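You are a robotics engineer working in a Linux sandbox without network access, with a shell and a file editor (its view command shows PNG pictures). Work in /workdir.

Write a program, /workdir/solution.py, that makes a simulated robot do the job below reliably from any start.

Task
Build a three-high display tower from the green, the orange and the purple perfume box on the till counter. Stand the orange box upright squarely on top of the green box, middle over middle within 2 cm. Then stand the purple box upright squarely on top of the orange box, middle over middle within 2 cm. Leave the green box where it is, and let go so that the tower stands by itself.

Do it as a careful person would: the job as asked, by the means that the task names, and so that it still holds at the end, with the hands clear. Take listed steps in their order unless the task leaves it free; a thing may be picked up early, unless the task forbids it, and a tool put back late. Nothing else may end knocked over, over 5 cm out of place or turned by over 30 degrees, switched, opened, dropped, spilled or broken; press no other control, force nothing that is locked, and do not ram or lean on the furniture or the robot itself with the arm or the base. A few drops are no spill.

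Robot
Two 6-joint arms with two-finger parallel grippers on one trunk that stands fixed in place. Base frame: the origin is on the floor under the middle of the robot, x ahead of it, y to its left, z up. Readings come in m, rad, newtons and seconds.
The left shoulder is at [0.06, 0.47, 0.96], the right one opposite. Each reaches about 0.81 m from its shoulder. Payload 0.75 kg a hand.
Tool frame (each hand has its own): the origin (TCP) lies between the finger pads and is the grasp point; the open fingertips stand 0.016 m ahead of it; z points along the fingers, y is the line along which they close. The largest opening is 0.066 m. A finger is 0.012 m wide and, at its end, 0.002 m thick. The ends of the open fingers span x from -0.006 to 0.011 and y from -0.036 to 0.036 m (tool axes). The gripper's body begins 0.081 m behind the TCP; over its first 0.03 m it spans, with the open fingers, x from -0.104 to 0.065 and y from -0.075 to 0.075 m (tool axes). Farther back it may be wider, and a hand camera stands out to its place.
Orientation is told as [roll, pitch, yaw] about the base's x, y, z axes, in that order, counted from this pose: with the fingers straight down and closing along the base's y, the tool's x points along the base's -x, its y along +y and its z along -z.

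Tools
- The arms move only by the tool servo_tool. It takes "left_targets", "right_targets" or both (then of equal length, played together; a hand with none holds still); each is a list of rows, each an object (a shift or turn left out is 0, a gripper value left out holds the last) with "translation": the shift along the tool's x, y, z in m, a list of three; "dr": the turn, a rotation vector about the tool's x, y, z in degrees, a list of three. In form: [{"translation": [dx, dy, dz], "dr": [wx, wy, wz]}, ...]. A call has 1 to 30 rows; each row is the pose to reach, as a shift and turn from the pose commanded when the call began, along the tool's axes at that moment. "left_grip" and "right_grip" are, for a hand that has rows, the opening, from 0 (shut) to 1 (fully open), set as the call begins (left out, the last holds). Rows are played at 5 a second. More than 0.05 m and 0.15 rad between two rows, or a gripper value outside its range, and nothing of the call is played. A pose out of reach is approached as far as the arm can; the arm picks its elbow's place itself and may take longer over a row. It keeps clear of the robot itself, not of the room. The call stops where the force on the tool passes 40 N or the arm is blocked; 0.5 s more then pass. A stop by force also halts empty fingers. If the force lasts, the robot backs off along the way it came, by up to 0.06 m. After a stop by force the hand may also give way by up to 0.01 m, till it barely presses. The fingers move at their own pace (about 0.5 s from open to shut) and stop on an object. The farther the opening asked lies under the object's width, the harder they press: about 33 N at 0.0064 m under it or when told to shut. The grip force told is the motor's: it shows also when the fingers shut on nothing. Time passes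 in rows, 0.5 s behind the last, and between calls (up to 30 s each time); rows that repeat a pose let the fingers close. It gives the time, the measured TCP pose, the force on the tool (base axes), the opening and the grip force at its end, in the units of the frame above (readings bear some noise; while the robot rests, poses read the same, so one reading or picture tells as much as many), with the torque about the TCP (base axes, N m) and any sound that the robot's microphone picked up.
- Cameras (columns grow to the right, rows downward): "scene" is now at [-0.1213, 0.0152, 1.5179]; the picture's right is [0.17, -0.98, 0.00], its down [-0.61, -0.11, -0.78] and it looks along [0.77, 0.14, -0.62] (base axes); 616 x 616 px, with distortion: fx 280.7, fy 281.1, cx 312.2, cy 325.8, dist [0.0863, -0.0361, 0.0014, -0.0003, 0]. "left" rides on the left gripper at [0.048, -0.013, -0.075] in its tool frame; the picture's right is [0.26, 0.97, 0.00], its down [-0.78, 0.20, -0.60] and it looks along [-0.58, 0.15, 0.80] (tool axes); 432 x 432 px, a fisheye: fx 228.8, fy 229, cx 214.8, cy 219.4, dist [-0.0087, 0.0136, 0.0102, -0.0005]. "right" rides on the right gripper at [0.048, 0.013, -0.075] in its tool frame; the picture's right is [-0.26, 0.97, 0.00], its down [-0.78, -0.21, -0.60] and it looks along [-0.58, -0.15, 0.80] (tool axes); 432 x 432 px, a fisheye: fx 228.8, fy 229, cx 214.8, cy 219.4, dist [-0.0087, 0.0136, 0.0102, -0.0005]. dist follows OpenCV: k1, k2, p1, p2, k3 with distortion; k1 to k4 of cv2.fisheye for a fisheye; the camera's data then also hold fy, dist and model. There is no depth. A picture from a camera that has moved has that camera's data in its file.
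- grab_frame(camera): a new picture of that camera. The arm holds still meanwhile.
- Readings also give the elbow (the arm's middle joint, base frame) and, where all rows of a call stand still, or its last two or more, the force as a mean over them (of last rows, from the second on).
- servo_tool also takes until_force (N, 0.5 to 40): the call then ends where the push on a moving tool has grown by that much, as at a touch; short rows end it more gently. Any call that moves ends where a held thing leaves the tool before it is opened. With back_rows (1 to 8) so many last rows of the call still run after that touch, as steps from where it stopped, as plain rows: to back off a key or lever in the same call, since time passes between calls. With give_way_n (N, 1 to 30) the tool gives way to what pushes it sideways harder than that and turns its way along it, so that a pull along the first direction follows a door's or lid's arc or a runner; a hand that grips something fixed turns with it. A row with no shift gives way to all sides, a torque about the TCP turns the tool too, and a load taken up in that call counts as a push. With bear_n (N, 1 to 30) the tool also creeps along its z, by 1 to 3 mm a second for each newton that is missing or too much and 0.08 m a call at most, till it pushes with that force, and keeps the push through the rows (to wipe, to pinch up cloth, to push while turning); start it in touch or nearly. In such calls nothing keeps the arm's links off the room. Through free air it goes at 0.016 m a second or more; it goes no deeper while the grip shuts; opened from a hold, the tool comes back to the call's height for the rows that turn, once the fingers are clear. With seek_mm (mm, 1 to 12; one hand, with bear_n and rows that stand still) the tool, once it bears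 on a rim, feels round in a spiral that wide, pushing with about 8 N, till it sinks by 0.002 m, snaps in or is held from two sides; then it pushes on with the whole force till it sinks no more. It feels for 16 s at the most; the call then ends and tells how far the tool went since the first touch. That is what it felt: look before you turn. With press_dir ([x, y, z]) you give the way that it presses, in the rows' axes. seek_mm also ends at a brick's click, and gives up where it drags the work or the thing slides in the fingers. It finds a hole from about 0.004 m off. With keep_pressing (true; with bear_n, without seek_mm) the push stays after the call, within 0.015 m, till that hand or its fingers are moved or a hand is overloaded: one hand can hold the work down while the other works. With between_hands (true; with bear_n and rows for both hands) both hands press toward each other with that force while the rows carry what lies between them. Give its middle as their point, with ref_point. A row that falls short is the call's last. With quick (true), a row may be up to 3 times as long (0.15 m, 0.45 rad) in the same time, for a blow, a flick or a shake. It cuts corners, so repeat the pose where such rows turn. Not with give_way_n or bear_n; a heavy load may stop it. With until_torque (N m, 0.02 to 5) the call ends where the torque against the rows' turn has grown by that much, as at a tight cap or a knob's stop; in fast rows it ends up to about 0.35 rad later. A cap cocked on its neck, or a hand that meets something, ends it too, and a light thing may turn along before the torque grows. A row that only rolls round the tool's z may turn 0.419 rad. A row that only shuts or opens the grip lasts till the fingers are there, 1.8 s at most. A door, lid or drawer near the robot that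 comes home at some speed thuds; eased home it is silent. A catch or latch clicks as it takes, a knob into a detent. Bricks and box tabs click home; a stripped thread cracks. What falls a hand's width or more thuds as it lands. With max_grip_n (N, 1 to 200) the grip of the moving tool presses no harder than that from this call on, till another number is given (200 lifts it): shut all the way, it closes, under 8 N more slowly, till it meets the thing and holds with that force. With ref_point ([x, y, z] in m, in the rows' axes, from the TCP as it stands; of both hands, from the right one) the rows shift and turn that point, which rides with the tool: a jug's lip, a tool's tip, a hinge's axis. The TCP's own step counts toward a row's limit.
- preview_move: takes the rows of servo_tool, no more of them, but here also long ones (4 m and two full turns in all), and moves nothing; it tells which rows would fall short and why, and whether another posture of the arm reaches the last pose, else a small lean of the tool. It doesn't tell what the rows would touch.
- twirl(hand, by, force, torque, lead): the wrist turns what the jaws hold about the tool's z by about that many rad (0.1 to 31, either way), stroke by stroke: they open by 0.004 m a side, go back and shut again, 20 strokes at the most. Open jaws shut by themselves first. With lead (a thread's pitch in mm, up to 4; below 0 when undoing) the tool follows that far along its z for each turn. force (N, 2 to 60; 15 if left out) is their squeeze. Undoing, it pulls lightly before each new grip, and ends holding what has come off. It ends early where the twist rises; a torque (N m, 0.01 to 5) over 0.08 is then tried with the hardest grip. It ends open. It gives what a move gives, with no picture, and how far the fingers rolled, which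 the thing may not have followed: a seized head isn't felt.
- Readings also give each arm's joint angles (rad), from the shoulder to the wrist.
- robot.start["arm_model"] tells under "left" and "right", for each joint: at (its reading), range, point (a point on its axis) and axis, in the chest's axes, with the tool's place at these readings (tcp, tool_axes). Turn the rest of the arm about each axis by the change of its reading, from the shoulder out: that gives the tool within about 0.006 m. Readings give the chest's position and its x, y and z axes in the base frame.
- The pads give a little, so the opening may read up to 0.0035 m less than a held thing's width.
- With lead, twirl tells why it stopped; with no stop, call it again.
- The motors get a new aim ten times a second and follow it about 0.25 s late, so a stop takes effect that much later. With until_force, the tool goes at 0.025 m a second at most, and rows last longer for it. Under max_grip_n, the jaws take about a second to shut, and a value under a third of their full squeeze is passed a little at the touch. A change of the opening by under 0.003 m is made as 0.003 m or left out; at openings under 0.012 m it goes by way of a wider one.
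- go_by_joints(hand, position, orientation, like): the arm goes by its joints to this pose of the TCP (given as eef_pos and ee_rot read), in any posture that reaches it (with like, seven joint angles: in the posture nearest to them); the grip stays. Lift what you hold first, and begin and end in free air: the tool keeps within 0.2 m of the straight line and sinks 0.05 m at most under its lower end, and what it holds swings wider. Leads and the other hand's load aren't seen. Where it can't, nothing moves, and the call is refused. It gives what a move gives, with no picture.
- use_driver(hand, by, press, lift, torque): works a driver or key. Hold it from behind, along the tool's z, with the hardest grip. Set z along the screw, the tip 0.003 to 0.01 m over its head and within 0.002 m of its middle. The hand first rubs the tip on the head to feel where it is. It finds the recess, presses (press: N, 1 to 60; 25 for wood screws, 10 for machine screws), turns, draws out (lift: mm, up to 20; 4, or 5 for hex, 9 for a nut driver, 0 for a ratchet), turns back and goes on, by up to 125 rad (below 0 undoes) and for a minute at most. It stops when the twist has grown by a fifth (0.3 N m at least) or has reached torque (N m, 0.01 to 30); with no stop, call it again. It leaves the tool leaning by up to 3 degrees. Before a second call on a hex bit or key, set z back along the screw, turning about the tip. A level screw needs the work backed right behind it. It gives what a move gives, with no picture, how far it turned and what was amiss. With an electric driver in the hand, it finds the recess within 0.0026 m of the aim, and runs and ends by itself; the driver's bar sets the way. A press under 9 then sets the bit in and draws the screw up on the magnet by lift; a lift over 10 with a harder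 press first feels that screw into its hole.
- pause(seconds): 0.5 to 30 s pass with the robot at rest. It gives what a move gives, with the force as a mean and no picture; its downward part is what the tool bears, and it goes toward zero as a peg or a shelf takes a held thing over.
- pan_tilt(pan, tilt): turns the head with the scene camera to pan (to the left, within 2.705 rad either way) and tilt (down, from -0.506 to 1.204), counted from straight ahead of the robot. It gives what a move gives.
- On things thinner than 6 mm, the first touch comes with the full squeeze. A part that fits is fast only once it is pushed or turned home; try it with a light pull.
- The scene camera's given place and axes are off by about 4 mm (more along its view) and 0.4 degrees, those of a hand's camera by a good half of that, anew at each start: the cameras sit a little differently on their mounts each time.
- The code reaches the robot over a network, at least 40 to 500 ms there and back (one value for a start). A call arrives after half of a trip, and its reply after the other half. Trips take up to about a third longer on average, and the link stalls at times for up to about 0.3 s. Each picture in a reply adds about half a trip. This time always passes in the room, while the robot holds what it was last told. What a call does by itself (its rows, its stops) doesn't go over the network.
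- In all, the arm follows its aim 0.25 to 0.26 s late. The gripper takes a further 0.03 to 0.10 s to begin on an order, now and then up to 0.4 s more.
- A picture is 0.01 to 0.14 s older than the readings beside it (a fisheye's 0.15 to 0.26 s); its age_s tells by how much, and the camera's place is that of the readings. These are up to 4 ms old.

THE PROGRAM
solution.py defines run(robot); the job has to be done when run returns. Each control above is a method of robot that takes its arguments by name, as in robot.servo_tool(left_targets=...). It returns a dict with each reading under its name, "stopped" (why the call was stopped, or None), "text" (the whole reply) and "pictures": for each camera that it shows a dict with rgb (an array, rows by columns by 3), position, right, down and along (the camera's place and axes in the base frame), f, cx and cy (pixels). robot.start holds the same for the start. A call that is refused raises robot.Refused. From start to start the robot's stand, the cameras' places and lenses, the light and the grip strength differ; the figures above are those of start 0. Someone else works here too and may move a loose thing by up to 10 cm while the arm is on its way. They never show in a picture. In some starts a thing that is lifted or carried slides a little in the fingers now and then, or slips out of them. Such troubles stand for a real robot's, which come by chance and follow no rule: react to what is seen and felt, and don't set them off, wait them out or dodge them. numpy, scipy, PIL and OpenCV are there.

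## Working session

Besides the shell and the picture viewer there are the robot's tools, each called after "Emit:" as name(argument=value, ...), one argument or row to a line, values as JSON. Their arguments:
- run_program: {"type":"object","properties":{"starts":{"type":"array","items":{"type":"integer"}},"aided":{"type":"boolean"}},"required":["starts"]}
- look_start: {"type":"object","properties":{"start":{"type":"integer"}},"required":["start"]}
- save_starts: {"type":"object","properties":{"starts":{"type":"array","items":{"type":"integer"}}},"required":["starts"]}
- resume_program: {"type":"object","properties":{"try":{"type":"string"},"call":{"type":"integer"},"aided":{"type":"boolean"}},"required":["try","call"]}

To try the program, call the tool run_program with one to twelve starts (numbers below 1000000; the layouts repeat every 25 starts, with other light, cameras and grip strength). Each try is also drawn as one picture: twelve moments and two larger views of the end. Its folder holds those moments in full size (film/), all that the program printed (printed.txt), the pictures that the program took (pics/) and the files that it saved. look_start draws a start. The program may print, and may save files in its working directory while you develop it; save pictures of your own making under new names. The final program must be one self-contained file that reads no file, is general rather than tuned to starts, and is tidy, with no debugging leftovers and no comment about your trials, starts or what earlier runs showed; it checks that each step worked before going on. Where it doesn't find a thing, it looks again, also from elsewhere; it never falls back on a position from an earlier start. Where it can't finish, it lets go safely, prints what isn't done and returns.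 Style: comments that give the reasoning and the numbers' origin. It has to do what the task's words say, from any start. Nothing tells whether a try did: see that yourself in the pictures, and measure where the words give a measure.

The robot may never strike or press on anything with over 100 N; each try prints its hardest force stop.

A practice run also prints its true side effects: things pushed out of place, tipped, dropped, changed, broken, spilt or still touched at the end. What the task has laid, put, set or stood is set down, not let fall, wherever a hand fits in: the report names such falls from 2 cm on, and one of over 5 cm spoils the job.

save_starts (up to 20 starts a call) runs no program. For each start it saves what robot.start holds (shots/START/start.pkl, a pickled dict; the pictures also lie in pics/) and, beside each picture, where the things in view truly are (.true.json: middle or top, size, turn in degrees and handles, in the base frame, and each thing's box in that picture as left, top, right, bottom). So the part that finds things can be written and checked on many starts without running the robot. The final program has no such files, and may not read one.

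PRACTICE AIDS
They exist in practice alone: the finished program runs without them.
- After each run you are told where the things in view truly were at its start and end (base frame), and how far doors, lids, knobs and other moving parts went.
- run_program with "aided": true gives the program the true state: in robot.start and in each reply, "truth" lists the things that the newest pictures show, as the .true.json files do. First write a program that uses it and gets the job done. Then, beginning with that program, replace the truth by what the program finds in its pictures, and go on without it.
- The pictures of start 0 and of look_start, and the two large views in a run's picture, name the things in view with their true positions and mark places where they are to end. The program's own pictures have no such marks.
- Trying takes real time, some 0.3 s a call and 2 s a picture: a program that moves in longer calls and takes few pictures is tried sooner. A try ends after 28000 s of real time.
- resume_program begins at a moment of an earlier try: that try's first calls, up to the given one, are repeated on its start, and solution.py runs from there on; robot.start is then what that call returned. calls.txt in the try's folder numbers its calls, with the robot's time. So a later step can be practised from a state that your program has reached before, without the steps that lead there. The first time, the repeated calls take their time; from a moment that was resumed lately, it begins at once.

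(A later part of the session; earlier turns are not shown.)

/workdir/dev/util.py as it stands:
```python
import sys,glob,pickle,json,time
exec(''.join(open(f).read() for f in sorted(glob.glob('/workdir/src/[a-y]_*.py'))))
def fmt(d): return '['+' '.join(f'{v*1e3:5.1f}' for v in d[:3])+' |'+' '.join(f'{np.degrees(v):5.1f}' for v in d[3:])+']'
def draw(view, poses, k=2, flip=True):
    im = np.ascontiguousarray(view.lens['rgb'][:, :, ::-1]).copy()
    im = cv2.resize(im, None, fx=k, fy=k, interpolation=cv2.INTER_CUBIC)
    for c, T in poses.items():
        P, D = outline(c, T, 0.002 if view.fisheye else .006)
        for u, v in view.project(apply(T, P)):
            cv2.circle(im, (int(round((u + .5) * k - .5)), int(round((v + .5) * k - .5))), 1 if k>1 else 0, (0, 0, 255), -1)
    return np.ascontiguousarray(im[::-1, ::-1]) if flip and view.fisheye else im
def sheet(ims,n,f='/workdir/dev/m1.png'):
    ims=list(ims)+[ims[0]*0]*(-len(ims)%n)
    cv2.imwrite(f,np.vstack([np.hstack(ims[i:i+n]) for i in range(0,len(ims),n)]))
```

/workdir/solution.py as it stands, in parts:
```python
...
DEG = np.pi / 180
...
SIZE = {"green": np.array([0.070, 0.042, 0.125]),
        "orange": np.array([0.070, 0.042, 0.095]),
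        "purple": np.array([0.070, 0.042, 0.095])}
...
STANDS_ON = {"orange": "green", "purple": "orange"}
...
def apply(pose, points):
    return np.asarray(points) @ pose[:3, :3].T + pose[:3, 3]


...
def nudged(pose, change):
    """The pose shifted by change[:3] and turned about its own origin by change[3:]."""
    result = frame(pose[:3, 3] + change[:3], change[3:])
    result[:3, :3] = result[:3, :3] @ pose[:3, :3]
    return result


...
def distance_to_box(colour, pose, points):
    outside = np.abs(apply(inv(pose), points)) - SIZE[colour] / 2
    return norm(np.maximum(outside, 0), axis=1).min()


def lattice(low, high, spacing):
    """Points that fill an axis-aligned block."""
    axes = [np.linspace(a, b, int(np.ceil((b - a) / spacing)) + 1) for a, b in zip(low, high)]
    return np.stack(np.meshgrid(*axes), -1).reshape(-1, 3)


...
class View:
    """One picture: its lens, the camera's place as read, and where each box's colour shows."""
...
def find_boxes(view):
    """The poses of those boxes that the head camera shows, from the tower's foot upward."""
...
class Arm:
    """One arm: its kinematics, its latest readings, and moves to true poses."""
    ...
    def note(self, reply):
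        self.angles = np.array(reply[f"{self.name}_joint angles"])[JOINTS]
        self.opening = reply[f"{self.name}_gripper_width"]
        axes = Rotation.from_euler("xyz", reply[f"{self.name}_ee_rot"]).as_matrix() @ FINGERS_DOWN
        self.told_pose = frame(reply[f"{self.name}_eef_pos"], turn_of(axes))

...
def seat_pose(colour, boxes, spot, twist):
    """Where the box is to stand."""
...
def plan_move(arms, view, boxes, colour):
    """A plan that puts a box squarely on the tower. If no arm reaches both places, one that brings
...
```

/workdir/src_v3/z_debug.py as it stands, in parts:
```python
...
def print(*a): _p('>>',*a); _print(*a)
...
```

Emit:
run_program(
  starts=[20100,21201,22302,23406,24507,25611,26709,27813,28920,30012,31115,32223],
)

```text
start 20100: the program ran to its end; ended at 99 s after 64 calls; force stops 0; side effects: none; picture: runs/013_start20100/film.png
truly, at the start (base frame, m): perfume box middle [0.5, -0.13, 0.947], turned 0.0 degrees; perfume box middle [0.54, 0.01, 0.962], turned 0.0 degrees; perfume box middle [0.5, 0.15, 0.947], turned 0.0 degrees; till total key middle [0.53, 0.56, 1.004], slid to -0.0 (shut 0.0, open 0.004); banknote middle [0.45, -0.51, 0.9], its own corners [[0.416, -0.44, 0.9], [0.416, -0.58, 0.9], [0.484, -0.58, 0.9], [0.484, -0.44, 0.9]], 100% lying open; bank card middle [0.45, -0.32, 0.904], turned -85.0 degrees; till void key middle [0.58, 0.56, 1.004], slid to -0.0 (shut 0.0, open 0.004); change mat middle [0.45, -0.32, 0.902], turned -90.0 degrees; banknote middle [0.45, -0.68, 0.9], its own corners [[0.416, -0.61, 0.9], [0.416, -0.75, 0.9], [0.484, -0.75, 0.9], [0.484, -0.61, 0.9]], 100% lying open; till no sale key middle [0.63, 0.56, 1.004], slid to -0.0 (shut 0.0, open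 0.004); cash drawer middle [0.606, 0.53, 0.932], slid to 0.0 (shut 0.0, open 0.22); coin middle [0.43, -0.21, 0.901], turned -90.0 degrees
truly, at the end (base frame, m): perfume box middle [0.541, 0.008, 1.072], turned 0.0 degrees; perfume box middle [0.54, 0.01, 0.962], turned 0.0 degrees; perfume box middle [0.541, 0.008, 1.167], turned 1.0 degrees; till total key middle [0.53, 0.56, 1.004], slid to -0.0 (shut 0.0, open 0.004); banknote middle [0.45, -0.51, 0.9], its own corners [[0.416, -0.44, 0.9], [0.416, -0.58, 0.9], [0.484, -0.58, 0.9], [0.484, -0.44, 0.9]], 100% lying open; till void key middle [0.58, 0.56, 1.004], slid to -0.0 (shut 0.0, open 0.004); bank card middle [0.45, -0.32, 0.904], turned -85.0 degrees; change mat middle [0.45, -0.32, 0.902], turned -90.0 degrees; till no sale key middle [0.63, 0.56, 1.004], slid to -0.0 (shut 0.0, open 0.004); banknote middle [0.45, -0.68, 0.9], its own corners [[0.416, -0.61, 0.9], [0.416, -0.75, 0.9], [0.484, -0.75, 0.9], [0.484, -0.61, 0.9]], 100% lying open; cash drawer middle [0.606, 0.53, 0.932], slid to 0.0 (shut 0.0, open 0.22); coin middle [0.43, -0.21, 0.901], turned -90.0 degrees
truly, parts that move: till total key slides from 0 (shut) to 4 (open) mm: -0 at the start, -0 to -0 on the way, -0 at the end; till void key slides from 0 (shut) to 4 (open) mm: -0 at the start, -0 to -0 on the way, -0 at the end; till no sale key slides from 0 (shut) to 4 (open) mm: -0 at the start, -0 to -0 on the way, -0 at the end; cash drawer slides from 0 (shut) to 220 (open) mm: 0 at the start, 0 to 0 on the way, 0 at the end; tag deactivator power switch turns from 0 (shut) to 50 (open) degrees: -0 at the start, -0 to -0 on the way, -0 at the end; card terminal clear key slides from 0 (shut) to 4 (open) mm: -0 at the start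, -0 to -0 on the way, -0 at the end; card terminal enter key slides from 0 (shut) to 4 (open) mm: -0 at the start, -0 to -0 on the way, -0 at the end; card terminal nine key slides from 0 (shut) to 4 (open) mm: -0 at the start, -0 to -0 on the way, -0 at the end
The orange box stands on the green one, about 3 mm off its middle.
The purple box stands on the orange one, about 2 mm off its middle.

start 21201: the program ran to its end; ended at 171 s after 99 calls; force stops 0; side effects: none; picture: runs/013_start21201/film.png
truly, at the start (base frame, m): perfume box middle [0.5, -0.08, 0.947], turned 0.0 degrees; perfume box middle [0.54, 0.06, 0.962], turned 0.0 degrees; perfume box middle [0.5, 0.2, 0.947], turned 0.0 degrees; banknote middle [0.45, -0.46, 0.9], its own corners [[0.416, -0.39, 0.9], [0.416, -0.53, 0.9], [0.484, -0.53, 0.9], [0.484, -0.39, 0.9]], 100% lying open; till total key middle [0.53, 0.61, 1.004], slid to -0.0 (shut 0.0, open 0.004); banknote middle [0.45, -0.63, 0.9], its own corners [[0.416, -0.56, 0.9], [0.416, -0.7, 0.9], [0.484, -0.7, 0.9], [0.484, -0.56, 0.9]], 100% lying open; till void key middle [0.58, 0.61, 1.004], slid to -0.0 (shut 0.0, open 0.004); bank card middle [0.45, -0.27, 0.904], turned -85.0 degrees; change mat middle [0.45, -0.27, 0.902], turned -90.0 degrees; till no sale key middle [0.63, 0.61, 1.004], slid to -0.0 (shut 0.0, open 0.004); cash drawer middle [0.606, 0.58, 0.932], slid to 0.0 (shut 0.0, open 0.22); coin middle [0.43, -0.16, 0.901], turned -90.0 degrees
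truly, at the end (base frame, m): perfume box middle [0.54, 0.059, 1.072], turned 2.0 degrees; perfume box middle [0.54, 0.06, 0.962], turned 0.0 degrees; perfume box middle [0.539, 0.061, 1.167], turned 3.0 degrees; till total key middle [0.53, 0.61, 1.004], slid to -0.0 (shut 0.0, open 0.004); banknote middle [0.45, -0.46, 0.9], its own corners [[0.416, -0.39, 0.9], [0.416, -0.53, 0.9], [0.484, -0.53, 0.9], [0.484, -0.39, 0.9]], 100% lying open; till void key middle [0.58, 0.61, 1.004], slid to -0.0 (shut 0.0, open 0.004); banknote middle [0.45, -0.63, 0.9], its own corners [[0.416, -0.56, 0.9], [0.416, -0.7, 0.9], [0.484, -0.7, 0.9], [0.484, -0.56, 0.9]], 100% lying open; bank card middle [0.45, -0.27, 0.904], turned -85.0 degrees; change mat middle [0.45, -0.27, 0.902], turned -90.0 degrees; till no sale key middle [0.63, 0.61, 1.004], slid to -0.0 (shut 0.0, open 0.004); cash drawer middle [0.606, 0.58, 0.932], slid to 0.0 (shut 0.0, open 0.22)
truly, parts that move: till total key slides from 0 (shut) to 4 (open) mm: -0 at the start, -0 to -0 on the way, -0 at the end; till void key slides from 0 (shut) to 4 (open) mm: -0 at the start, -0 to -0 on the way, -0 at the end; till no sale key slides from 0 (shut) to 4 (open) mm: -0 at the start, -0 to -0 on the way, -0 at the end; cash drawer slides from 0 (shut) to 220 (open) mm: 0 at the start, 0 to 0 on the way, 0 at the end; tag deactivator power switch turns from 0 (shut) to 50 (open) degrees: -0 at the start, -0 to -0 on the way, -0 at the end; card terminal enter key slides from 0 (shut) to 4 (open) mm: -0 at the start, -0 to -0 on the way, -0 at the end; card terminal zero key slides from 0 (shut) to 4 (open) mm: -0 at the start, -0 to -0 on the way, -0 at the end; card terminal nine key slides from 0 (shut) to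 4 (open) mm: -0 at the start, -0 to -0 on the way, -0 at the end
Starting over, as the purple box has slid in the fingers.
Starting over, as the purple box has slid in the fingers.
The orange box stands on the green one, about 2 mm off its middle.
The purple box stands on the orange one, about 4 mm off its middle.

start 22302: the program ran to its end; ended at 101 s after 63 calls; force stops 0; side effects: none; picture: runs/013_start22302/film.png
truly, at the start (base frame, m): perfume box middle [0.4, -0.18, 0.947], turned 0.0 degrees; perfume box middle [0.44, -0.04, 0.962], turned 0.0 degrees; perfume box middle [0.4, 0.1, 0.947], turned 0.0 degrees; till total key middle [0.43, 0.51, 1.004], slid to -0.0 (shut 0.0, open 0.004); till void key middle [0.48, 0.51, 1.004], slid to -0.0 (shut 0.0, open 0.004); till no sale key middle [0.53, 0.51, 1.004], slid to -0.0 (shut 0.0, open 0.004); cash drawer middle [0.506, 0.48, 0.932], slid to 0.0 (shut 0.0, open 0.22); coin middle [0.33, -0.26, 0.901], turned -90.0 degrees; till roll middle [0.6, 0.605, 1.027], turned -90.0 degrees; till middle [0.57, 0.48, 1.015], turned -90.0 degrees; bank card middle [0.35, -0.37, 0.904], turned -85.0 degrees; change mat middle [0.35, -0.37, 0.902], turned -90.0 degrees; calculator middle [0.38, 0.8, 0.91], turned -90.0 degrees; tag deactivator power switch middle [0.595, -0.18, 0.934], turned to -0.0 degrees (shut 0.0, open 50.0)
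truly, at the end (base frame, m): perfume box middle [0.439, -0.038, 1.072], turned -1.0 degrees; perfume box middle [0.44, -0.04, 0.962], turned 0.0 degrees; perfume box middle [0.437, -0.039, 1.167], turned 0.0 degrees; till total key middle [0.43, 0.51, 1.004], slid to -0.0 (shut 0.0, open 0.004); till void key middle [0.48, 0.51, 1.004], slid to -0.0 (shut 0.0, open 0.004); till no sale key middle [0.53, 0.51, 1.004], slid to -0.0 (shut 0.0, open 0.004); bank card middle [0.35, -0.37, 0.904], turned -85.0 degrees; banknote middle [0.35, -0.56, 0.9], its own corners [[0.316, -0.49, 0.9], [0.316, -0.63, 0.9], [0.384, -0.63, 0.9], [0.384, -0.49, 0.9]], 100% lying open; change mat middle [0.35, -0.37, 0.902], turned -90.0 degrees; cash drawer middle [0.506, 0.48, 0.932], slid to 0.0 (shut 0.0, open 0.22); till roll middle [0.6, 0.605, 1.027], turned -90.0 degrees; coin middle [0.33, -0.26, 0.901], turned -90.0 degrees; till middle [0.57, 0.48, 1.015], turned -90.0 degrees; banknote middle [0.35, -0.73, 0.9], its own corners [[0.316, -0.66, 0.9], [0.316, -0.8, 0.9], [0.384, -0.8, 0.9], [0.384, -0.66, 0.9]], 100% lying open
truly, parts that move: till total key slides from 0 (shut) to 4 (open) mm: -0 at the start, -0 to -0 on the way, -0 at the end; till void key slides from 0 (shut) to 4 (open) mm: -0 at the start, -0 to -0 on the way, -0 at the end; till no sale key slides from 0 (shut) to 4 (open) mm: -0 at the start, -0 to -0 on the way, -0 at the end; cash drawer slides from 0 (shut) to 220 (open) mm: 0 at the start, 0 to 0 on the way, 0 at the end; tag deactivator power switch turns from 0 (shut) to 50 (open) degrees: -0 at the start, -0 to -0 on the way, -0 at the end; card terminal enter key slides from 0 (shut) to 4 (open) mm: -0 at the start, -0 to -0 on the way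, -0 at the end; card terminal nine key slides from 0 (shut) to 4 (open) mm: -0 at the start, -0 to -0 on the way, -0 at the end; card terminal six key slides from 0 (shut) to 4 (open) mm: -0 at the start, -0 to -0 on the way, -0 at the end
The orange box stands on the green one, about 4 mm off its middle.
The purple box stands on the orange one, about 1 mm off its middle.

start 23406: the program ran to its end; ended at 95 s after 64 calls; force stops 0; side effects: none; picture: runs/013_start23406/film.png
truly, at the start (base frame, m): perfume box middle [0.5, -0.13, 0.947], turned 0.0 degrees; perfume box middle [0.54, 0.01, 0.962], turned 0.0 degrees; perfume box middle [0.5, 0.15, 0.947], turned 0.0 degrees; till total key middle [0.53, 0.56, 1.004], slid to -0.0 (shut 0.0, open 0.004); banknote middle [0.45, -0.51, 0.9], its own corners [[0.416, -0.44, 0.9], [0.416, -0.58, 0.9], [0.484, -0.58, 0.9], [0.484, -0.44, 0.9]], 100% lying open; bank card middle [0.45, -0.32, 0.904], turned -85.0 degrees; till void key middle [0.58, 0.56, 1.004], slid to -0.0 (shut 0.0, open 0.004); change mat middle [0.45, -0.32, 0.902], turned -90.0 degrees; banknote middle [0.45, -0.68, 0.9], its own corners [[0.416, -0.61, 0.9], [0.416, -0.75, 0.9], [0.484, -0.75, 0.9], [0.484, -0.61, 0.9]], 100% lying open; till no sale key middle [0.63, 0.56, 1.004], slid to -0.0 (shut 0.0, open 0.004); cash drawer middle [0.606, 0.53, 0.932], slid to 0.0 (shut 0.0, open 0.22); coin middle [0.43, -0.21, 0.901], turned -90.0 degrees
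truly, at the end (base frame, m): perfume box middle [0.543, 0.013, 1.072], turned 0.0 degrees; perfume box middle [0.54, 0.01, 0.962], turned 0.0 degrees; perfume box middle [0.546, 0.013, 1.167], turned 0.0 degrees; till total key middle [0.53, 0.56, 1.004], slid to -0.0 (shut 0.0, open 0.004); banknote middle [0.45, -0.51, 0.9], its own corners [[0.416, -0.44, 0.9], [0.416, -0.58, 0.9], [0.484, -0.58, 0.9], [0.484, -0.44, 0.9]], 100% lying open; till void key middle [0.58, 0.56, 1.004], slid to -0.0 (shut 0.0, open 0.004); bank card middle [0.45, -0.32, 0.904], turned -85.0 degrees; change mat middle [0.45, -0.32, 0.902], turned -90.0 degrees; till no sale key middle [0.63, 0.56, 1.004], slid to -0.0 (shut 0.0, open 0.004); banknote middle [0.45, -0.68, 0.9], its own corners [[0.416, -0.61, 0.9], [0.416, -0.75, 0.9], [0.484, -0.75, 0.9], [0.484, -0.61, 0.9]], 100% lying open; cash drawer middle [0.606, 0.53, 0.932], slid to 0.0 (shut 0.0, open 0.22); coin middle [0.43, -0.21, 0.901], turned -90.0 degrees
truly, parts that move: till total key slides from 0 (shut) to 4 (open) mm: -0 at the start, -0 to -0 on the way, -0 at the end; till void key slides from 0 (shut) to 4 (open) mm: -0 at the start, -0 to -0 on the way, -0 at the end; till no sale key slides from 0 (shut) to 4 (open) mm: -0 at the start, -0 to -0 on the way, -0 at the end; cash drawer slides from 0 (shut) to 220 (open) mm: 0 at the start, 0 to 0 on the way, 0 at the end; tag deactivator power switch turns from 0 (shut) to 50 (open) degrees: -0 at the start, -0 to -0 on the way, -0 at the end; card terminal enter key slides from 0 (shut) to 4 (open) mm: -0 at the start, -0 to -0 on the way, -0 at the end; card terminal zero key slides from 0 (shut) to 4 (open) mm: -0 at the start, -0 to -0 on the way, -0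 at the end; card terminal nine key slides from 0 (shut) to 4 (open) mm: -0 at the start, -0 to -0 on the way, -0 at the end
The orange box stands on the green one, about 5 mm off its middle.
The purple box stands on the orange one, about 4 mm off its middle.

start 24507: the program ran to its end; ended at 92 s after 63 calls; force stops 0; side effects: none; picture: runs/013_start24507/film.png
truly, at the start (base frame, m): perfume box middle [0.5, -0.08, 0.947], turned 0.0 degrees; perfume box middle [0.54, 0.06, 0.962], turned 0.0 degrees; perfume box middle [0.5, 0.2, 0.947], turned 0.0 degrees; banknote middle [0.45, -0.46, 0.9], its own corners [[0.416, -0.39, 0.9], [0.416, -0.53, 0.9], [0.484, -0.53, 0.9], [0.484, -0.39, 0.9]], 100% lying open; banknote middle [0.45, -0.63, 0.9], its own corners [[0.416, -0.56, 0.9], [0.416, -0.7, 0.9], [0.484, -0.7, 0.9], [0.484, -0.56, 0.9]], 100% lying open; bank card middle [0.45, -0.27, 0.904], turned -85.0 degrees; change mat middle [0.45, -0.27, 0.902], turned -90.0 degrees; coin middle [0.43, -0.16, 0.901], turned -90.0 degrees
truly, at the end (base frame, m): perfume box middle [0.542, 0.061, 1.072], turned 0.0 degrees; perfume box middle [0.54, 0.06, 0.962], turned 0.0 degrees; perfume box middle [0.542, 0.062, 1.167], turned 0.0 degrees; till total key middle [0.53, 0.61, 1.004], slid to -0.0 (shut 0.0, open 0.004); banknote middle [0.45, -0.46, 0.9], its own corners [[0.416, -0.39, 0.9], [0.416, -0.53, 0.9], [0.484, -0.53, 0.9], [0.484, -0.39, 0.9]], 100% lying open; till void key middle [0.58, 0.61, 1.004], slid to -0.0 (shut 0.0, open 0.004); banknote middle [0.45, -0.63, 0.9], its own corners [[0.416, -0.56, 0.9], [0.416, -0.7, 0.9], [0.484, -0.7, 0.9], [0.484, -0.56, 0.9]], 100% lying open; bank card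 middle [0.45, -0.27, 0.904], turned -85.0 degrees; change mat middle [0.45, -0.27, 0.902], turned -90.0 degrees; till no sale key middle [0.63, 0.61, 1.004], slid to -0.0 (shut 0.0, open 0.004); cash drawer middle [0.606, 0.58, 0.932], slid to 0.0 (shut 0.0, open 0.22)
truly, parts that move: till void key slides from 0 (shut) to 4 (open) mm: -0 at the start, -0 to -0 on the way, -0 at the end; till no sale key slides from 0 (shut) to 4 (open) mm: -0 at the start, -0 to -0 on the way, -0 at the end; cash drawer slides from 0 (shut) to 220 (open) mm: 0 at the start, 0 to 0 on the way, 0 at the end; till total key slides from 0 (shut) to 4 (open) mm: -0 at the start, -0 to -0 on the way, -0 at the end; tag deactivator power switch turns from 0 (shut) to 50 (open) degrees: -0 at the start, -0 to -0 on the way, -0 at the end; card terminal enter key slides from 0 (shut) to 4 (open) mm: -0 at the start, -0 to -0 on the way, -0 at the end; card terminal zero key slides from 0 (shut) to 4 (open) mm: -0 at the start, -0 to -0 on the way, -0 at the end; card terminal clear key slides from 0 (shut) to 4 (open) mm: -0 at the start, -0 to -0 on the way, -0 at the end
The orange box stands on the green one, about 3 mm off its middle.
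The purple box stands on the orange one, about 5 mm off its middle.

start 25611: the program ran to its end; ended at 95 s after 62 calls; force stops 0; side effects: none; picture: runs/013_start25611/film.png
truly, at the start (base frame, m): perfume box middle [0.4, -0.18, 0.947], turned 0.0 degrees; perfume box middle [0.44, -0.04, 0.962], turned 0.0 degrees; perfume box middle [0.4, 0.1, 0.947], turned 0.0 degrees; till total key middle [0.43, 0.51, 1.004], slid to -0.0 (shut 0.0, open 0.004); till void key middle [0.48, 0.51, 1.004], slid to -0.0 (shut 0.0, open 0.004); till no sale key middle [0.53, 0.51, 1.004], slid to -0.0 (shut 0.0, open 0.004); cash drawer middle [0.506, 0.48, 0.932], slid to 0.0 (shut 0.0, open 0.22); coin middle [0.33, -0.26, 0.901], turned -90.0 degrees; bank card middle [0.35, -0.37, 0.904], turned -85.0 degrees; change mat middle [0.35, -0.37, 0.902], turned -90.0 degrees; till roll middle [0.6, 0.605, 1.027], turned -90.0 degrees; till middle [0.57, 0.48, 1.015], turned -90.0 degrees; tag deactivator power switch middle [0.595, -0.18, 0.934], turned to -0.0 degrees (shut 0.0, open 50.0); calculator middle [0.38, 0.8, 0.91], turned -90.0 degrees
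truly, at the end (base frame, m): perfume box middle [0.444, -0.039, 1.072], turned 0.0 degrees; perfume box middle [0.44, -0.04, 0.962], turned 0.0 degrees; perfume box middle [0.444, -0.041, 1.167], turned -1.0 degrees; till total key middle [0.43, 0.51, 1.004], slid to -0.0 (shut 0.0, open 0.004); till void key middle [0.48, 0.51, 1.004], slid to -0.0 (shut 0.0, open 0.004); till no sale key middle [0.53, 0.51, 1.004], slid to -0.0 (shut 0.0, open 0.004); bank card middle [0.35, -0.37, 0.904], turned -85.0 degrees; banknote middle [0.35, -0.56, 0.9], its own corners [[0.316, -0.49, 0.9], [0.316, -0.63, 0.9], [0.384, -0.63, 0.9], [0.384, -0.49, 0.9]], 100% lying open; change mat middle [0.35, -0.37, 0.902], turned -90.0 degrees; cash drawer middle [0.506, 0.48, 0.932], slid to 0.0 (shut 0.0, open 0.22); till roll middle [0.6, 0.605, 1.027], turned -90.0 degrees; coin middle [0.33, -0.26, 0.901], turned -90.0 degrees; till middle [0.57, 0.48, 1.015], turned -90.0 degrees; banknote middle [0.35, -0.73, 0.9], its own corners [[0.316, -0.66, 0.9], [0.316, -0.8, 0.9], [0.384, -0.8, 0.9], [0.384, -0.66, 0.9]], 100% lying open
truly, parts that move: till total key slides from 0 (shut) to 4 (open) mm: -0 at the start, -0 to -0 on the way, -0 at the end; till void key slides from 0 (shut) to 4 (open) mm: -0 at the start, -0 to -0 on the way, -0 at the end; till no sale key slides from 0 (shut) to 4 (open) mm: -0 at the start, -0 to -0 on the way, -0 at the end; cash drawer slides from 0 (shut) to 220 (open) mm: 0 at the start, 0 to 0 on the way, 0 at the end; tag deactivator power switch turns from 0 (shut) to 50 (open) degrees: -0 at the start, -0 to -0 on the way, -0 at the end; card terminal enter key slides from 0 (shut) to 4 (open) mm: -0 at the start, -0 to -0 on the way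, -0 at the end; card terminal zero key slides from 0 (shut) to 4 (open) mm: -0 at the start, -0 to -0 on the way, -0 at the end; card terminal eight key slides from 0 (shut) to 4 (open) mm: -0 at the start, -0 to -0 on the way, -0 at the end
The orange box stands on the green one, about 3 mm off its middle.
The purple box stands on the orange one, about 1 mm off its middle.

start 26709: the program ran to its end; ended at 106 s after 64 calls; force stops 0; side effects: none; picture: runs/013_start26709/film.png
truly, at the start (base frame, m): perfume box middle [0.5, -0.13, 0.947], turned 0.0 degrees; perfume box middle [0.54, 0.01, 0.962], turned 0.0 degrees; perfume box middle [0.5, 0.15, 0.947], turned 0.0 degrees; till total key middle [0.53, 0.56, 1.004], slid to -0.0 (shut 0.0, open 0.004); banknote middle [0.45, -0.51, 0.9], its own corners [[0.416, -0.44, 0.9], [0.416, -0.58, 0.9], [0.484, -0.58, 0.9], [0.484, -0.44, 0.9]], 100% lying open; till void key middle [0.58, 0.56, 1.004], slid to -0.0 (shut 0.0, open 0.004); bank card middle [0.45, -0.32, 0.904], turned -85.0 degrees; change mat middle [0.45, -0.32, 0.902], turned -90.0 degrees; banknote middle [0.45, -0.68, 0.9], its own corners [[0.416, -0.61, 0.9], [0.416, -0.75, 0.9], [0.484, -0.75, 0.9], [0.484, -0.61, 0.9]], 100% lying open; till no sale key middle [0.63, 0.56, 1.004], slid to -0.0 (shut 0.0, open 0.004); cash drawer middle [0.606, 0.53, 0.932], slid to 0.0 (shut 0.0, open 0.22); coin middle [0.43, -0.21, 0.901], turned -90.0 degrees
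truly, at the end (base frame, m): perfume box middle [0.54, 0.008, 1.072], turned -1.0 degrees; perfume box middle [0.54, 0.01, 0.962], turned 0.0 degrees; perfume box middle [0.541, 0.009, 1.167], turned -1.0 degrees; till total key middle [0.53, 0.56, 1.004], slid to -0.0 (shut 0.0, open 0.004); banknote middle [0.45, -0.51, 0.9], its own corners [[0.416, -0.44, 0.9], [0.416, -0.58, 0.9], [0.484, -0.58, 0.9], [0.484, -0.44, 0.9]], 100% lying open; till void key middle [0.58, 0.56, 1.004], slid to -0.0 (shut 0.0, open 0.004); bank card middle [0.45, -0.32, 0.904], turned -85.0 degrees; change mat middle [0.45, -0.32, 0.902], turned -90.0 degrees; till no sale key middle [0.63, 0.56, 1.004], slid to -0.0 (shut 0.0, open 0.004); banknote middle [0.45, -0.68, 0.9], its own corners [[0.416, -0.61, 0.9], [0.416, -0.75, 0.9], [0.484, -0.75, 0.9], [0.484, -0.61, 0.9]], 100% lying open; cash drawer middle [0.606, 0.53, 0.932], slid to 0.0 (shut 0.0, open 0.22); coin middle [0.43, -0.21, 0.901], turned -90.0 degrees
truly, parts that move: till total key slides from 0 (shut) to 4 (open) mm: -0 at the start, -0 to -0 on the way, -0 at the end; till void key slides from 0 (shut) to 4 (open) mm: -0 at the start, -0 to -0 on the way, -0 at the end; till no sale key slides from 0 (shut) to 4 (open) mm: -0 at the start, -0 to -0 on the way, -0 at the end; cash drawer slides from 0 (shut) to 220 (open) mm: 0 at the start, 0 to 0 on the way, 0 at the end; tag deactivator power switch turns from 0 (shut) to 50 (open) degrees: -0 at the start, -0 to -0 on the way, -0 at the end; card terminal enter key slides from 0 (shut) to 4 (open) mm: -0 at the start, -0 to -0 on the way, -0 at the end; card terminal zero key slides from 0 (shut) to 4 (open) mm: -0 at the start, -0 to -0 on the way,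 -0 at the end; card terminal nine key slides from 0 (shut) to 4 (open) mm: -0 at the start, -0 to -0 on the way, -0 at the end
The orange box stands on the green one, about 3 mm off its middle.
The purple box stands on the orange one, about 0 mm off its middle.

start 27813: the program ran to its end; ended at 157 s after 81 calls; force stops 0; side effects: none; picture: runs/013_start27813/film.png
truly, at the start (base frame, m): perfume box middle [0.5, -0.08, 0.947], turned 0.0 degrees; perfume box middle [0.54, 0.06, 0.962], turned 0.0 degrees; perfume box middle [0.5, 0.2, 0.947], turned 0.0 degrees; banknote middle [0.45, -0.46, 0.9], its own corners [[0.416, -0.39, 0.9], [0.416, -0.53, 0.9], [0.484, -0.53, 0.9], [0.484, -0.39, 0.9]], 100% lying open; banknote middle [0.45, -0.63, 0.9], its own corners [[0.416, -0.56, 0.9], [0.416, -0.7, 0.9], [0.484, -0.7, 0.9], [0.484, -0.56, 0.9]], 100% lying open; bank card middle [0.45, -0.27, 0.904], turned -85.0 degrees; change mat middle [0.45, -0.27, 0.902], turned -90.0 degrees; coin middle [0.43, -0.16, 0.901], turned -90.0 degrees
truly, at the end (base frame, m): perfume box middle [0.541, 0.061, 1.072], turned 0.0 degrees; perfume box middle [0.54, 0.06, 0.962], turned 0.0 degrees; perfume box middle [0.541, 0.055, 1.167], turned 0.0 degrees; till total key middle [0.53, 0.61, 1.004], slid to -0.0 (shut 0.0, open 0.004); banknote middle [0.45, -0.46, 0.9], its own corners [[0.416, -0.39, 0.9], [0.416, -0.53, 0.9], [0.484, -0.53, 0.9], [0.484, -0.39, 0.9]], 100% lying open; till void key middle [0.58, 0.61, 1.004], slid to -0.0 (shut 0.0, open 0.004); banknote middle [0.45, -0.63, 0.9], its own corners [[0.416, -0.56, 0.9], [0.416, -0.7, 0.9], [0.484, -0.7, 0.9], [0.484, -0.56, 0.9]], 100% lying open; bank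 card middle [0.45, -0.27, 0.904], turned -85.0 degrees; change mat middle [0.45, -0.27, 0.902], turned -90.0 degrees; till no sale key middle [0.63, 0.61, 1.004], slid to -0.0 (shut 0.0, open 0.004); cash drawer middle [0.606, 0.58, 0.932], slid to 0.0 (shut 0.0, open 0.22)
truly, parts that move: till void key slides from 0 (shut) to 4 (open) mm: -0 at the start, -0 to -0 on the way, -0 at the end; till no sale key slides from 0 (shut) to 4 (open) mm: -0 at the start, -0 to -0 on the way, -0 at the end; cash drawer slides from 0 (shut) to 220 (open) mm: 0 at the start, 0 to 0 on the way, 0 at the end; till total key slides from 0 (shut) to 4 (open) mm: -0 at the start, -0 to -0 on the way, -0 at the end; tag deactivator power switch turns from 0 (shut) to 50 (open) degrees: -0 at the start, -0 to -0 on the way, -0 at the end; card terminal enter key slides from 0 (shut) to 4 (open) mm: -0 at the start, -0 to -0 on the way, -0 at the end; card terminal zero key slides from 0 (shut) to 4 (open) mm: -0 at the start, -0 to -0 on the way, -0 at the end; card terminal nine key slides from 0 (shut) to 4 (open) mm: -0 at the start, -0 to -0 on the way, -0 at the end
Starting over, as the orange box has slid in the fingers.
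The orange box stands on the green one, about 0 mm off its middle.
The purple box stands on the orange one, about 5 mm off its middle.

start 28920: the program ran to its end; ended at 100 s after 65 calls; force stops 0; side effects: none; picture: runs/013_start28920/film.png
truly, at the start (base frame, m): perfume box middle [0.4, -0.18, 0.947], turned 0.0 degrees; perfume box middle [0.44, -0.04, 0.962], turned 0.0 degrees; perfume box middle [0.4, 0.1, 0.947], turned 0.0 degrees; till total key middle [0.43, 0.51, 1.004], slid to -0.0 (shut 0.0, open 0.004); till void key middle [0.48, 0.51, 1.004], slid to -0.0 (shut 0.0, open 0.004); till no sale key middle [0.53, 0.51, 1.004], slid to -0.0 (shut 0.0, open 0.004); cash drawer middle [0.506, 0.48, 0.932], slid to 0.0 (shut 0.0, open 0.22); coin middle [0.33, -0.26, 0.901], turned -90.0 degrees; till roll middle [0.6, 0.605, 1.027], turned -90.0 degrees; till middle [0.57, 0.48, 1.015], turned -90.0 degrees; bank card middle [0.35, -0.37, 0.904], turned -85.0 degrees; change mat middle [0.35, -0.37, 0.902], turned -90.0 degrees; calculator middle [0.38, 0.8, 0.91], turned -90.0 degrees; tag deactivator power switch middle [0.595, -0.18, 0.934], turned to -0.0 degrees (shut 0.0, open 50.0)
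truly, at the end (base frame, m): perfume box middle [0.441, -0.038, 1.072], turned 0.0 degrees; perfume box middle [0.44, -0.04, 0.962], turned 0.0 degrees; perfume box middle [0.44, -0.037, 1.167], turned 0.0 degrees; till total key middle [0.43, 0.51, 1.004], slid to -0.0 (shut 0.0, open 0.004); till void key middle [0.48, 0.51, 1.004], slid to -0.0 (shut 0.0, open 0.004); till no sale key middle [0.53, 0.51, 1.004], slid to -0.0 (shut 0.0, open 0.004); bank card middle [0.35, -0.37, 0.904], turned -85.0 degrees; banknote middle [0.35, -0.56, 0.9], its own corners [[0.316, -0.49, 0.9], [0.316, -0.63, 0.9], [0.384, -0.63, 0.9], [0.384, -0.49, 0.9]], 100% lying open; change mat middle [0.35, -0.37, 0.902], turned -90.0 degrees; cash drawer middle [0.506, 0.48, 0.932], slid to 0.0 (shut 0.0, open 0.22); till roll middle [0.6, 0.605, 1.027], turned -90.0 degrees; coin middle [0.33, -0.26, 0.901], turned -90.0 degrees; till middle [0.57, 0.48, 1.015], turned -90.0 degrees; banknote middle [0.35, -0.73, 0.9], its own corners [[0.316, -0.66, 0.9], [0.316, -0.8, 0.9], [0.384, -0.8, 0.9], [0.384, -0.66, 0.9]], 100% lying open
truly, parts that move: till total key slides from 0 (shut) to 4 (open) mm: -0 at the start, -0 to -0 on the way, -0 at the end; till void key slides from 0 (shut) to 4 (open) mm: -0 at the start, -0 to -0 on the way, -0 at the end; till no sale key slides from 0 (shut) to 4 (open) mm: -0 at the start, -0 to -0 on the way, -0 at the end; cash drawer slides from 0 (shut) to 220 (open) mm: 0 at the start, 0 to 0 on the way, 0 at the end; tag deactivator power switch turns from 0 (shut) to 50 (open) degrees: -0 at the start, -0 to -0 on the way, -0 at the end; card terminal enter key slides from 0 (shut) to 4 (open) mm: -0 at the start, -0 to -0 on the way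, -0 at the end; card terminal zero key slides from 0 (shut) to 4 (open) mm: -0 at the start, -0 to -0 on the way, -0 at the end; card terminal nine key slides from 0 (shut) to 4 (open) mm: -0 at the start, -0 to -0 on the way, -0 at the end
The orange box stands on the green one, about 1 mm off its middle.
The purple box stands on the orange one, about 1 mm off its middle.

start 30012: the program ran to its end; ended at 188 s after 99 calls; force stops 0; side effects: none; picture: runs/013_start30012/film.png
truly, at the start (base frame, m): perfume box middle [0.5, -0.13, 0.947], turned 0.0 degrees; perfume box middle [0.54, 0.01, 0.962], turned 0.0 degrees; perfume box middle [0.5, 0.15, 0.947], turned 0.0 degrees; till total key middle [0.53, 0.56, 1.004], slid to -0.0 (shut 0.0, open 0.004); till void key middle [0.58, 0.56, 1.004], slid to -0.0 (shut 0.0, open 0.004); coin middle [0.43, -0.21, 0.901], turned -90.0 degrees; till no sale key middle [0.63, 0.56, 1.004], slid to -0.0 (shut 0.0, open 0.004); cash drawer middle [0.606, 0.53, 0.932], slid to 0.0 (shut 0.0, open 0.22); bank card middle [0.45, -0.32, 0.904], turned -85.0 degrees; change mat middle [0.45, -0.32, 0.902], turned -90.0 degrees
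truly, at the end (base frame, m): perfume box middle [0.541, 0.013, 1.072], turned 0.0 degrees; perfume box middle [0.54, 0.01, 0.962], turned 0.0 degrees; perfume box middle [0.542, 0.01, 1.167], turned -1.0 degrees; till total key middle [0.53, 0.56, 1.004], slid to -0.0 (shut 0.0, open 0.004); banknote middle [0.45, -0.51, 0.9], its own corners [[0.416, -0.44, 0.9], [0.416, -0.58, 0.9], [0.484, -0.58, 0.9], [0.484, -0.44, 0.9]], 100% lying open; till void key middle [0.58, 0.56, 1.004], slid to -0.0 (shut 0.0, open 0.004); bank card middle [0.45, -0.32, 0.904], turned -85.0 degrees; change mat middle [0.45, -0.32, 0.902], turned -90.0 degrees; till no sale key middle [0.63, 0.56, 1.004], slid to -0.0 (shut 0.0, open 0.004); banknote middle [0.45, -0.68, 0.9], its own corners [[0.416, -0.61, 0.9], [0.416, -0.75, 0.9], [0.484, -0.75, 0.9], [0.484, -0.61, 0.9]], 100% lying open; cash drawer middle [0.606, 0.53, 0.932], slid to 0.0 (shut 0.0, open 0.22); coin middle [0.43, -0.21, 0.901], turned -90.0 degrees
truly, parts that move: till total key slides from 0 (shut) to 4 (open) mm: -0 at the start, -0 to -0 on the way, -0 at the end; till void key slides from 0 (shut) to 4 (open) mm: -0 at the start, -0 to -0 on the way, -0 at the end; till no sale key slides from 0 (shut) to 4 (open) mm: -0 at the start, -0 to -0 on the way, -0 at the end; cash drawer slides from 0 (shut) to 220 (open) mm: 0 at the start, 0 to 0 on the way, 0 at the end; tag deactivator power switch turns from 0 (shut) to 50 (open) degrees: -0 at the start, -0 to -0 on the way, -0 at the end; card terminal enter key slides from 0 (shut) to 4 (open) mm: -0 at the start, -0 to -0 on the way, -0 at the end; card terminal zero key slides from 0 (shut) to 4 (open) mm: -0 at the start, -0 to -0 on the way, -0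 at the end; card terminal nine key slides from 0 (shut) to 4 (open) mm: -0 at the start, -0 to -0 on the way, -0 at the end
Starting over, as the orange box has slid in the fingers.
Starting over, as the purple box has slid in the fingers.
The orange box stands on the green one, about 8 mm off its middle.
The purple box stands on the orange one, about 7 mm off its middle.

start 31115: the program ran to its end; ended at 95 s after 65 calls; force stops 0; side effects: none; picture: runs/013_start31115/film.png
truly, at the start (base frame, m): perfume box middle [0.5, -0.08, 0.947], turned 0.0 degrees; perfume box middle [0.54, 0.06, 0.962], turned 0.0 degrees; perfume box middle [0.5, 0.2, 0.947], turned 0.0 degrees; banknote middle [0.45, -0.46, 0.9], its own corners [[0.416, -0.39, 0.9], [0.416, -0.53, 0.9], [0.484, -0.53, 0.9], [0.484, -0.39, 0.9]], 100% lying open; till total key middle [0.53, 0.61, 1.004], slid to -0.0 (shut 0.0, open 0.004); banknote middle [0.45, -0.63, 0.9], its own corners [[0.416, -0.56, 0.9], [0.416, -0.7, 0.9], [0.484, -0.7, 0.9], [0.484, -0.56, 0.9]], 100% lying open; till void key middle [0.58, 0.61, 1.004], slid to -0.0 (shut 0.0, open 0.004); bank card middle [0.45, -0.27, 0.904], turned -85.0 degrees; change mat middle [0.45, -0.27, 0.902], turned -90.0 degrees; till no sale key middle [0.63, 0.61, 1.004], slid to -0.0 (shut 0.0, open 0.004); cash drawer middle [0.606, 0.58, 0.932], slid to 0.0 (shut 0.0, open 0.22); coin middle [0.43, -0.16, 0.901], turned -90.0 degrees
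truly, at the end (base frame, m): perfume box middle [0.541, 0.059, 1.072], turned 0.0 degrees; perfume box middle [0.54, 0.06, 0.962], turned 0.0 degrees; perfume box middle [0.543, 0.057, 1.167], turned -1.0 degrees; till total key middle [0.53, 0.61, 1.004], slid to -0.0 (shut 0.0, open 0.004); banknote middle [0.45, -0.46, 0.9], its own corners [[0.416, -0.39, 0.9], [0.416, -0.53, 0.9], [0.484, -0.53, 0.9], [0.484, -0.39, 0.9]], 100% lying open; till void key middle [0.58, 0.61, 1.004], slid to -0.0 (shut 0.0, open 0.004); banknote middle [0.45, -0.63, 0.9], its own corners [[0.416, -0.56, 0.9], [0.416, -0.7, 0.9], [0.484, -0.7, 0.9], [0.484, -0.56, 0.9]], 100% lying open; bank card middle [0.45, -0.27, 0.904], turned -85.0 degrees; change mat middle [0.45, -0.27, 0.902], turned -90.0 degrees; till no sale key middle [0.63, 0.61, 1.004], slid to -0.0 (shut 0.0, open 0.004); cash drawer middle [0.606, 0.58, 0.932], slid to 0.0 (shut 0.0, open 0.22)
truly, parts that move: till total key slides from 0 (shut) to 4 (open) mm: -0 at the start, -0 to -0 on the way, -0 at the end; till void key slides from 0 (shut) to 4 (open) mm: -0 at the start, -0 to -0 on the way, -0 at the end; till no sale key slides from 0 (shut) to 4 (open) mm: -0 at the start, -0 to -0 on the way, -0 at the end; cash drawer slides from 0 (shut) to 220 (open) mm: 0 at the start, 0 to 0 on the way, 0 at the end; tag deactivator power switch turns from 0 (shut) to 50 (open) degrees: -0 at the start, -0 to -0 on the way, -0 at the end; card terminal enter key slides from 0 (shut) to 4 (open) mm: -0 at the start, -0 to -0 on the way, -0 at the end; card terminal zero key slides from 0 (shut) to 4 (open) mm: -0 at the start, -0 to -0 on the way, -0 at the end; card terminal nine key slides from 0 (shut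) to 4 (open) mm: -0 at the start, -0 to -0 on the way, -0 at the end
The orange box stands on the green one, about 1 mm off its middle.
The purple box stands on the orange one, about 6 mm off its middle.

start 32223: the program ran to its end; ended at 181 s after 105 calls; force stops 0; side effects: none; picture: runs/013_start32223/film.png
truly, at the start (base frame, m): perfume box middle [0.4, -0.18, 0.947], turned 0.0 degrees; perfume box middle [0.44, -0.04, 0.962], turned 0.0 degrees; perfume box middle [0.4, 0.1, 0.947], turned 0.0 degrees; till total key middle [0.43, 0.51, 1.004], slid to -0.0 (shut 0.0, open 0.004); till void key middle [0.48, 0.51, 1.004], slid to -0.0 (shut 0.0, open 0.004); till no sale key middle [0.53, 0.51, 1.004], slid to -0.0 (shut 0.0, open 0.004); cash drawer middle [0.506, 0.48, 0.932], slid to 0.0 (shut 0.0, open 0.22); coin middle [0.33, -0.26, 0.901], turned -90.0 degrees; bank card middle [0.35, -0.37, 0.904], turned -85.0 degrees; change mat middle [0.35, -0.37, 0.902], turned -90.0 degrees; till roll middle [0.6, 0.605, 1.027], turned -90.0 degrees; till middle [0.57, 0.48, 1.015], turned -90.0 degrees; tag deactivator power switch middle [0.595, -0.18, 0.934], turned to -0.0 degrees (shut 0.0, open 50.0); calculator middle [0.38, 0.8, 0.91], turned -90.0 degrees
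truly, at the end (base frame, m): perfume box middle [0.443, -0.041, 1.072], turned -1.0 degrees; perfume box middle [0.44, -0.04, 0.962], turned 0.0 degrees; perfume box middle [0.443, -0.042, 1.167], turned -2.0 degrees; till total key middle [0.43, 0.51, 1.004], slid to -0.0 (shut 0.0, open 0.004); till void key middle [0.48, 0.51, 1.004], slid to -0.0 (shut 0.0, open 0.004); till no sale key middle [0.53, 0.51, 1.004], slid to -0.0 (shut 0.0, open 0.004); banknote middle [0.35, -0.56, 0.9], its own corners [[0.316, -0.49, 0.9], [0.316, -0.63, 0.9], [0.384, -0.63, 0.9], [0.384, -0.49, 0.9]], 100% lying open; bank card middle [0.35, -0.37, 0.904], turned -85.0 degrees; change mat middle [0.35, -0.37, 0.902], turned -90.0 degrees; cash drawer middle [0.506, 0.48, 0.932], slid to 0.0 (shut 0.0, open 0.22); till roll middle [0.6, 0.605, 1.027], turned -90.0 degrees; coin middle [0.33, -0.26, 0.901], turned -90.0 degrees; till middle [0.57, 0.48, 1.015], turned -90.0 degrees; banknote middle [0.35, -0.73, 0.9], its own corners [[0.316, -0.66, 0.9], [0.316, -0.8, 0.9], [0.384, -0.8, 0.9], [0.384, -0.66, 0.9]], 100% lying open
truly, parts that move: till total key slides from 0 (shut) to 4 (open) mm: -0 at the start, -0 to -0 on the way, -0 at the end; till void key slides from 0 (shut) to 4 (open) mm: -0 at the start, -0 to -0 on the way, -0 at the end; till no sale key slides from 0 (shut) to 4 (open) mm: -0 at the start, -0 to -0 on the way, -0 at the end; cash drawer slides from 0 (shut) to 220 (open) mm: 0 at the start, 0 to 0 on the way, 0 at the end; tag deactivator power switch turns from 0 (shut) to 50 (open) degrees: -0 at the start, -0 to -0 on the way, -0 at the end; card terminal enter key slides from 0 (shut) to 4 (open) mm: -0 at the start, -0 to -0 on the way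, -0 at the end; card terminal zero key slides from 0 (shut) to 4 (open) mm: -0 at the start, -0 to -0 on the way, -0 at the end; card terminal nine key slides from 0 (shut) to 4 (open) mm: -0 at the start, -0 to -0 on the way, -0 at the end
Starting over, as the orange box has slid in the fingers.
Starting over, as the purple box has slid in the fingers.
The orange box stands on the green one, about 1 mm off its middle.
The purple box stands on the orange one, about 3 mm off its middle.
```

View /workdir/runs/013_start32223/film.png

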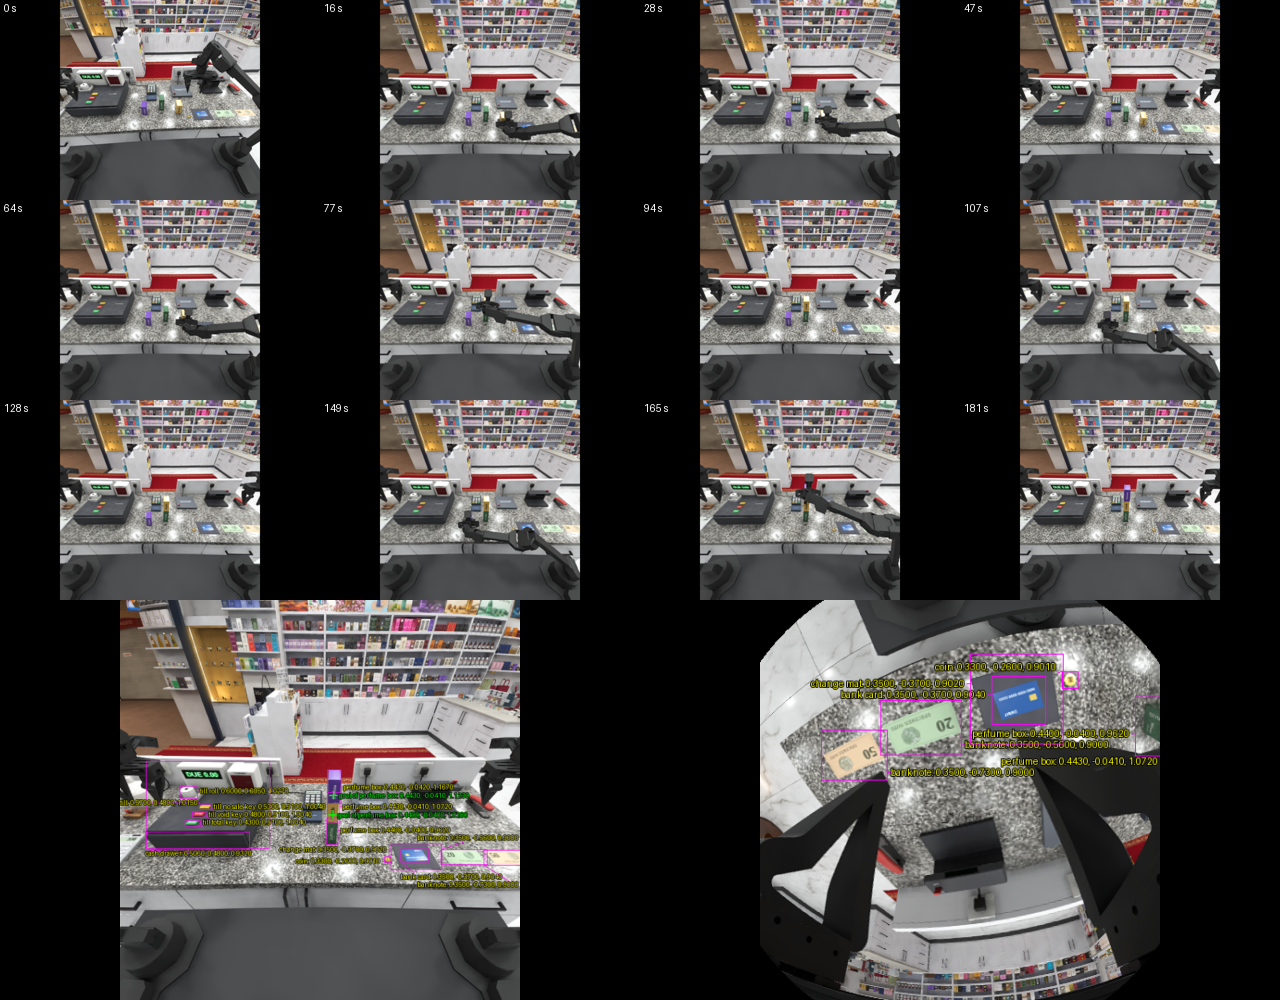

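```bash
cd /workdir && cp solution.py final_013.py && cmp solution.py runs/013_start32223/solution.py && echo same && cat > dev/moved.py <<'E'
exec(open('/workdir/dev/util.py').read())
from multiprocessing import Pool
import collections
class R: pass
def one(job):
    d,seed=job; start,log=pickle.load(open(d+'/log.pkl','rb')); r=R(); r.start=start
    arms=[Arm(r,n) for n in('left','right')]
    for a in arms: a.note(log[1][2])
    view=View(log[3][2]['pictures']['scene']); B=find_boxes(view); rng=np.random.default_rng(seed); out=[]
    while len(out)<12:
        c=str(rng.choice(list(SIZE))); a=rng.uniform(0,6.283); l=rng.uniform(.03,.10); yaw=rng.uniform(-15,15)
        b={**B,c:nudged(B[c],np.r_[l*np.cos(a),l*np.sin(a),0,0,0,yaw*DEG])}
        if any(distance_to_box(k,p,apply(b[c],lattice(-SIZE[c]/2,SIZE[c]/2,.01)))<.015 for k,p in B.items() if k!=c): continue
        tag=[]; mv=f'{d[-1]}{c[0]}({l*np.cos(a)*1e3:.0f},{l*np.sin(a)*1e3:.0f},{yaw:.0f})'
        for k in STANDS_ON:
            for _ in range(3):
                p=plan_move(arms,view,b,k)
                if p is None: tag.append('NONE'); break
                b[k]=seat_pose(k,b,p.spot,p.twist)
                if p.grip.dip>.8: tag.append('steep')
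                if abs((p.twist/DEG+90)%180-90)>4: tag.append('askew')
                if p.spot is None: break
                tag.append('relay')
            if p is None: break
        out.append((mv,'+'.join(sorted(set(tag))) or 'plain'))
    return out
if __name__=='__main__':
    with Pool(2) as p: O=sum(p.map(one,[(f'runs/012_start{s}',s+10*k) for s in (0,1,2) for k in range(3)]),[])
    print(collections.Counter(t for _,t in O)); print(*[m+t for m,t in O if t!='plain'])
E
timeout 560 python3 dev/moved.py
```

```text
same
Counter({'plain': 95, 'NONE': 9, 'relay': 4})
0g(-36,-66,3)NONE 0g(-74,67,14)NONE 0g(-44,55,-5)NONE 0g(-53,-71,8)NONE 0g(37,50,-2)relay 0g(31,-81,-15)relay 0g(6,-42,7)relay 1g(-60,-59,3)NONE 1p(18,-75,0)NONE 1g(28,-63,14)relay 1o(31,79,-9)NONE 2g(-64,69,-3)NONE 2g(-76,47,1)NONE
```

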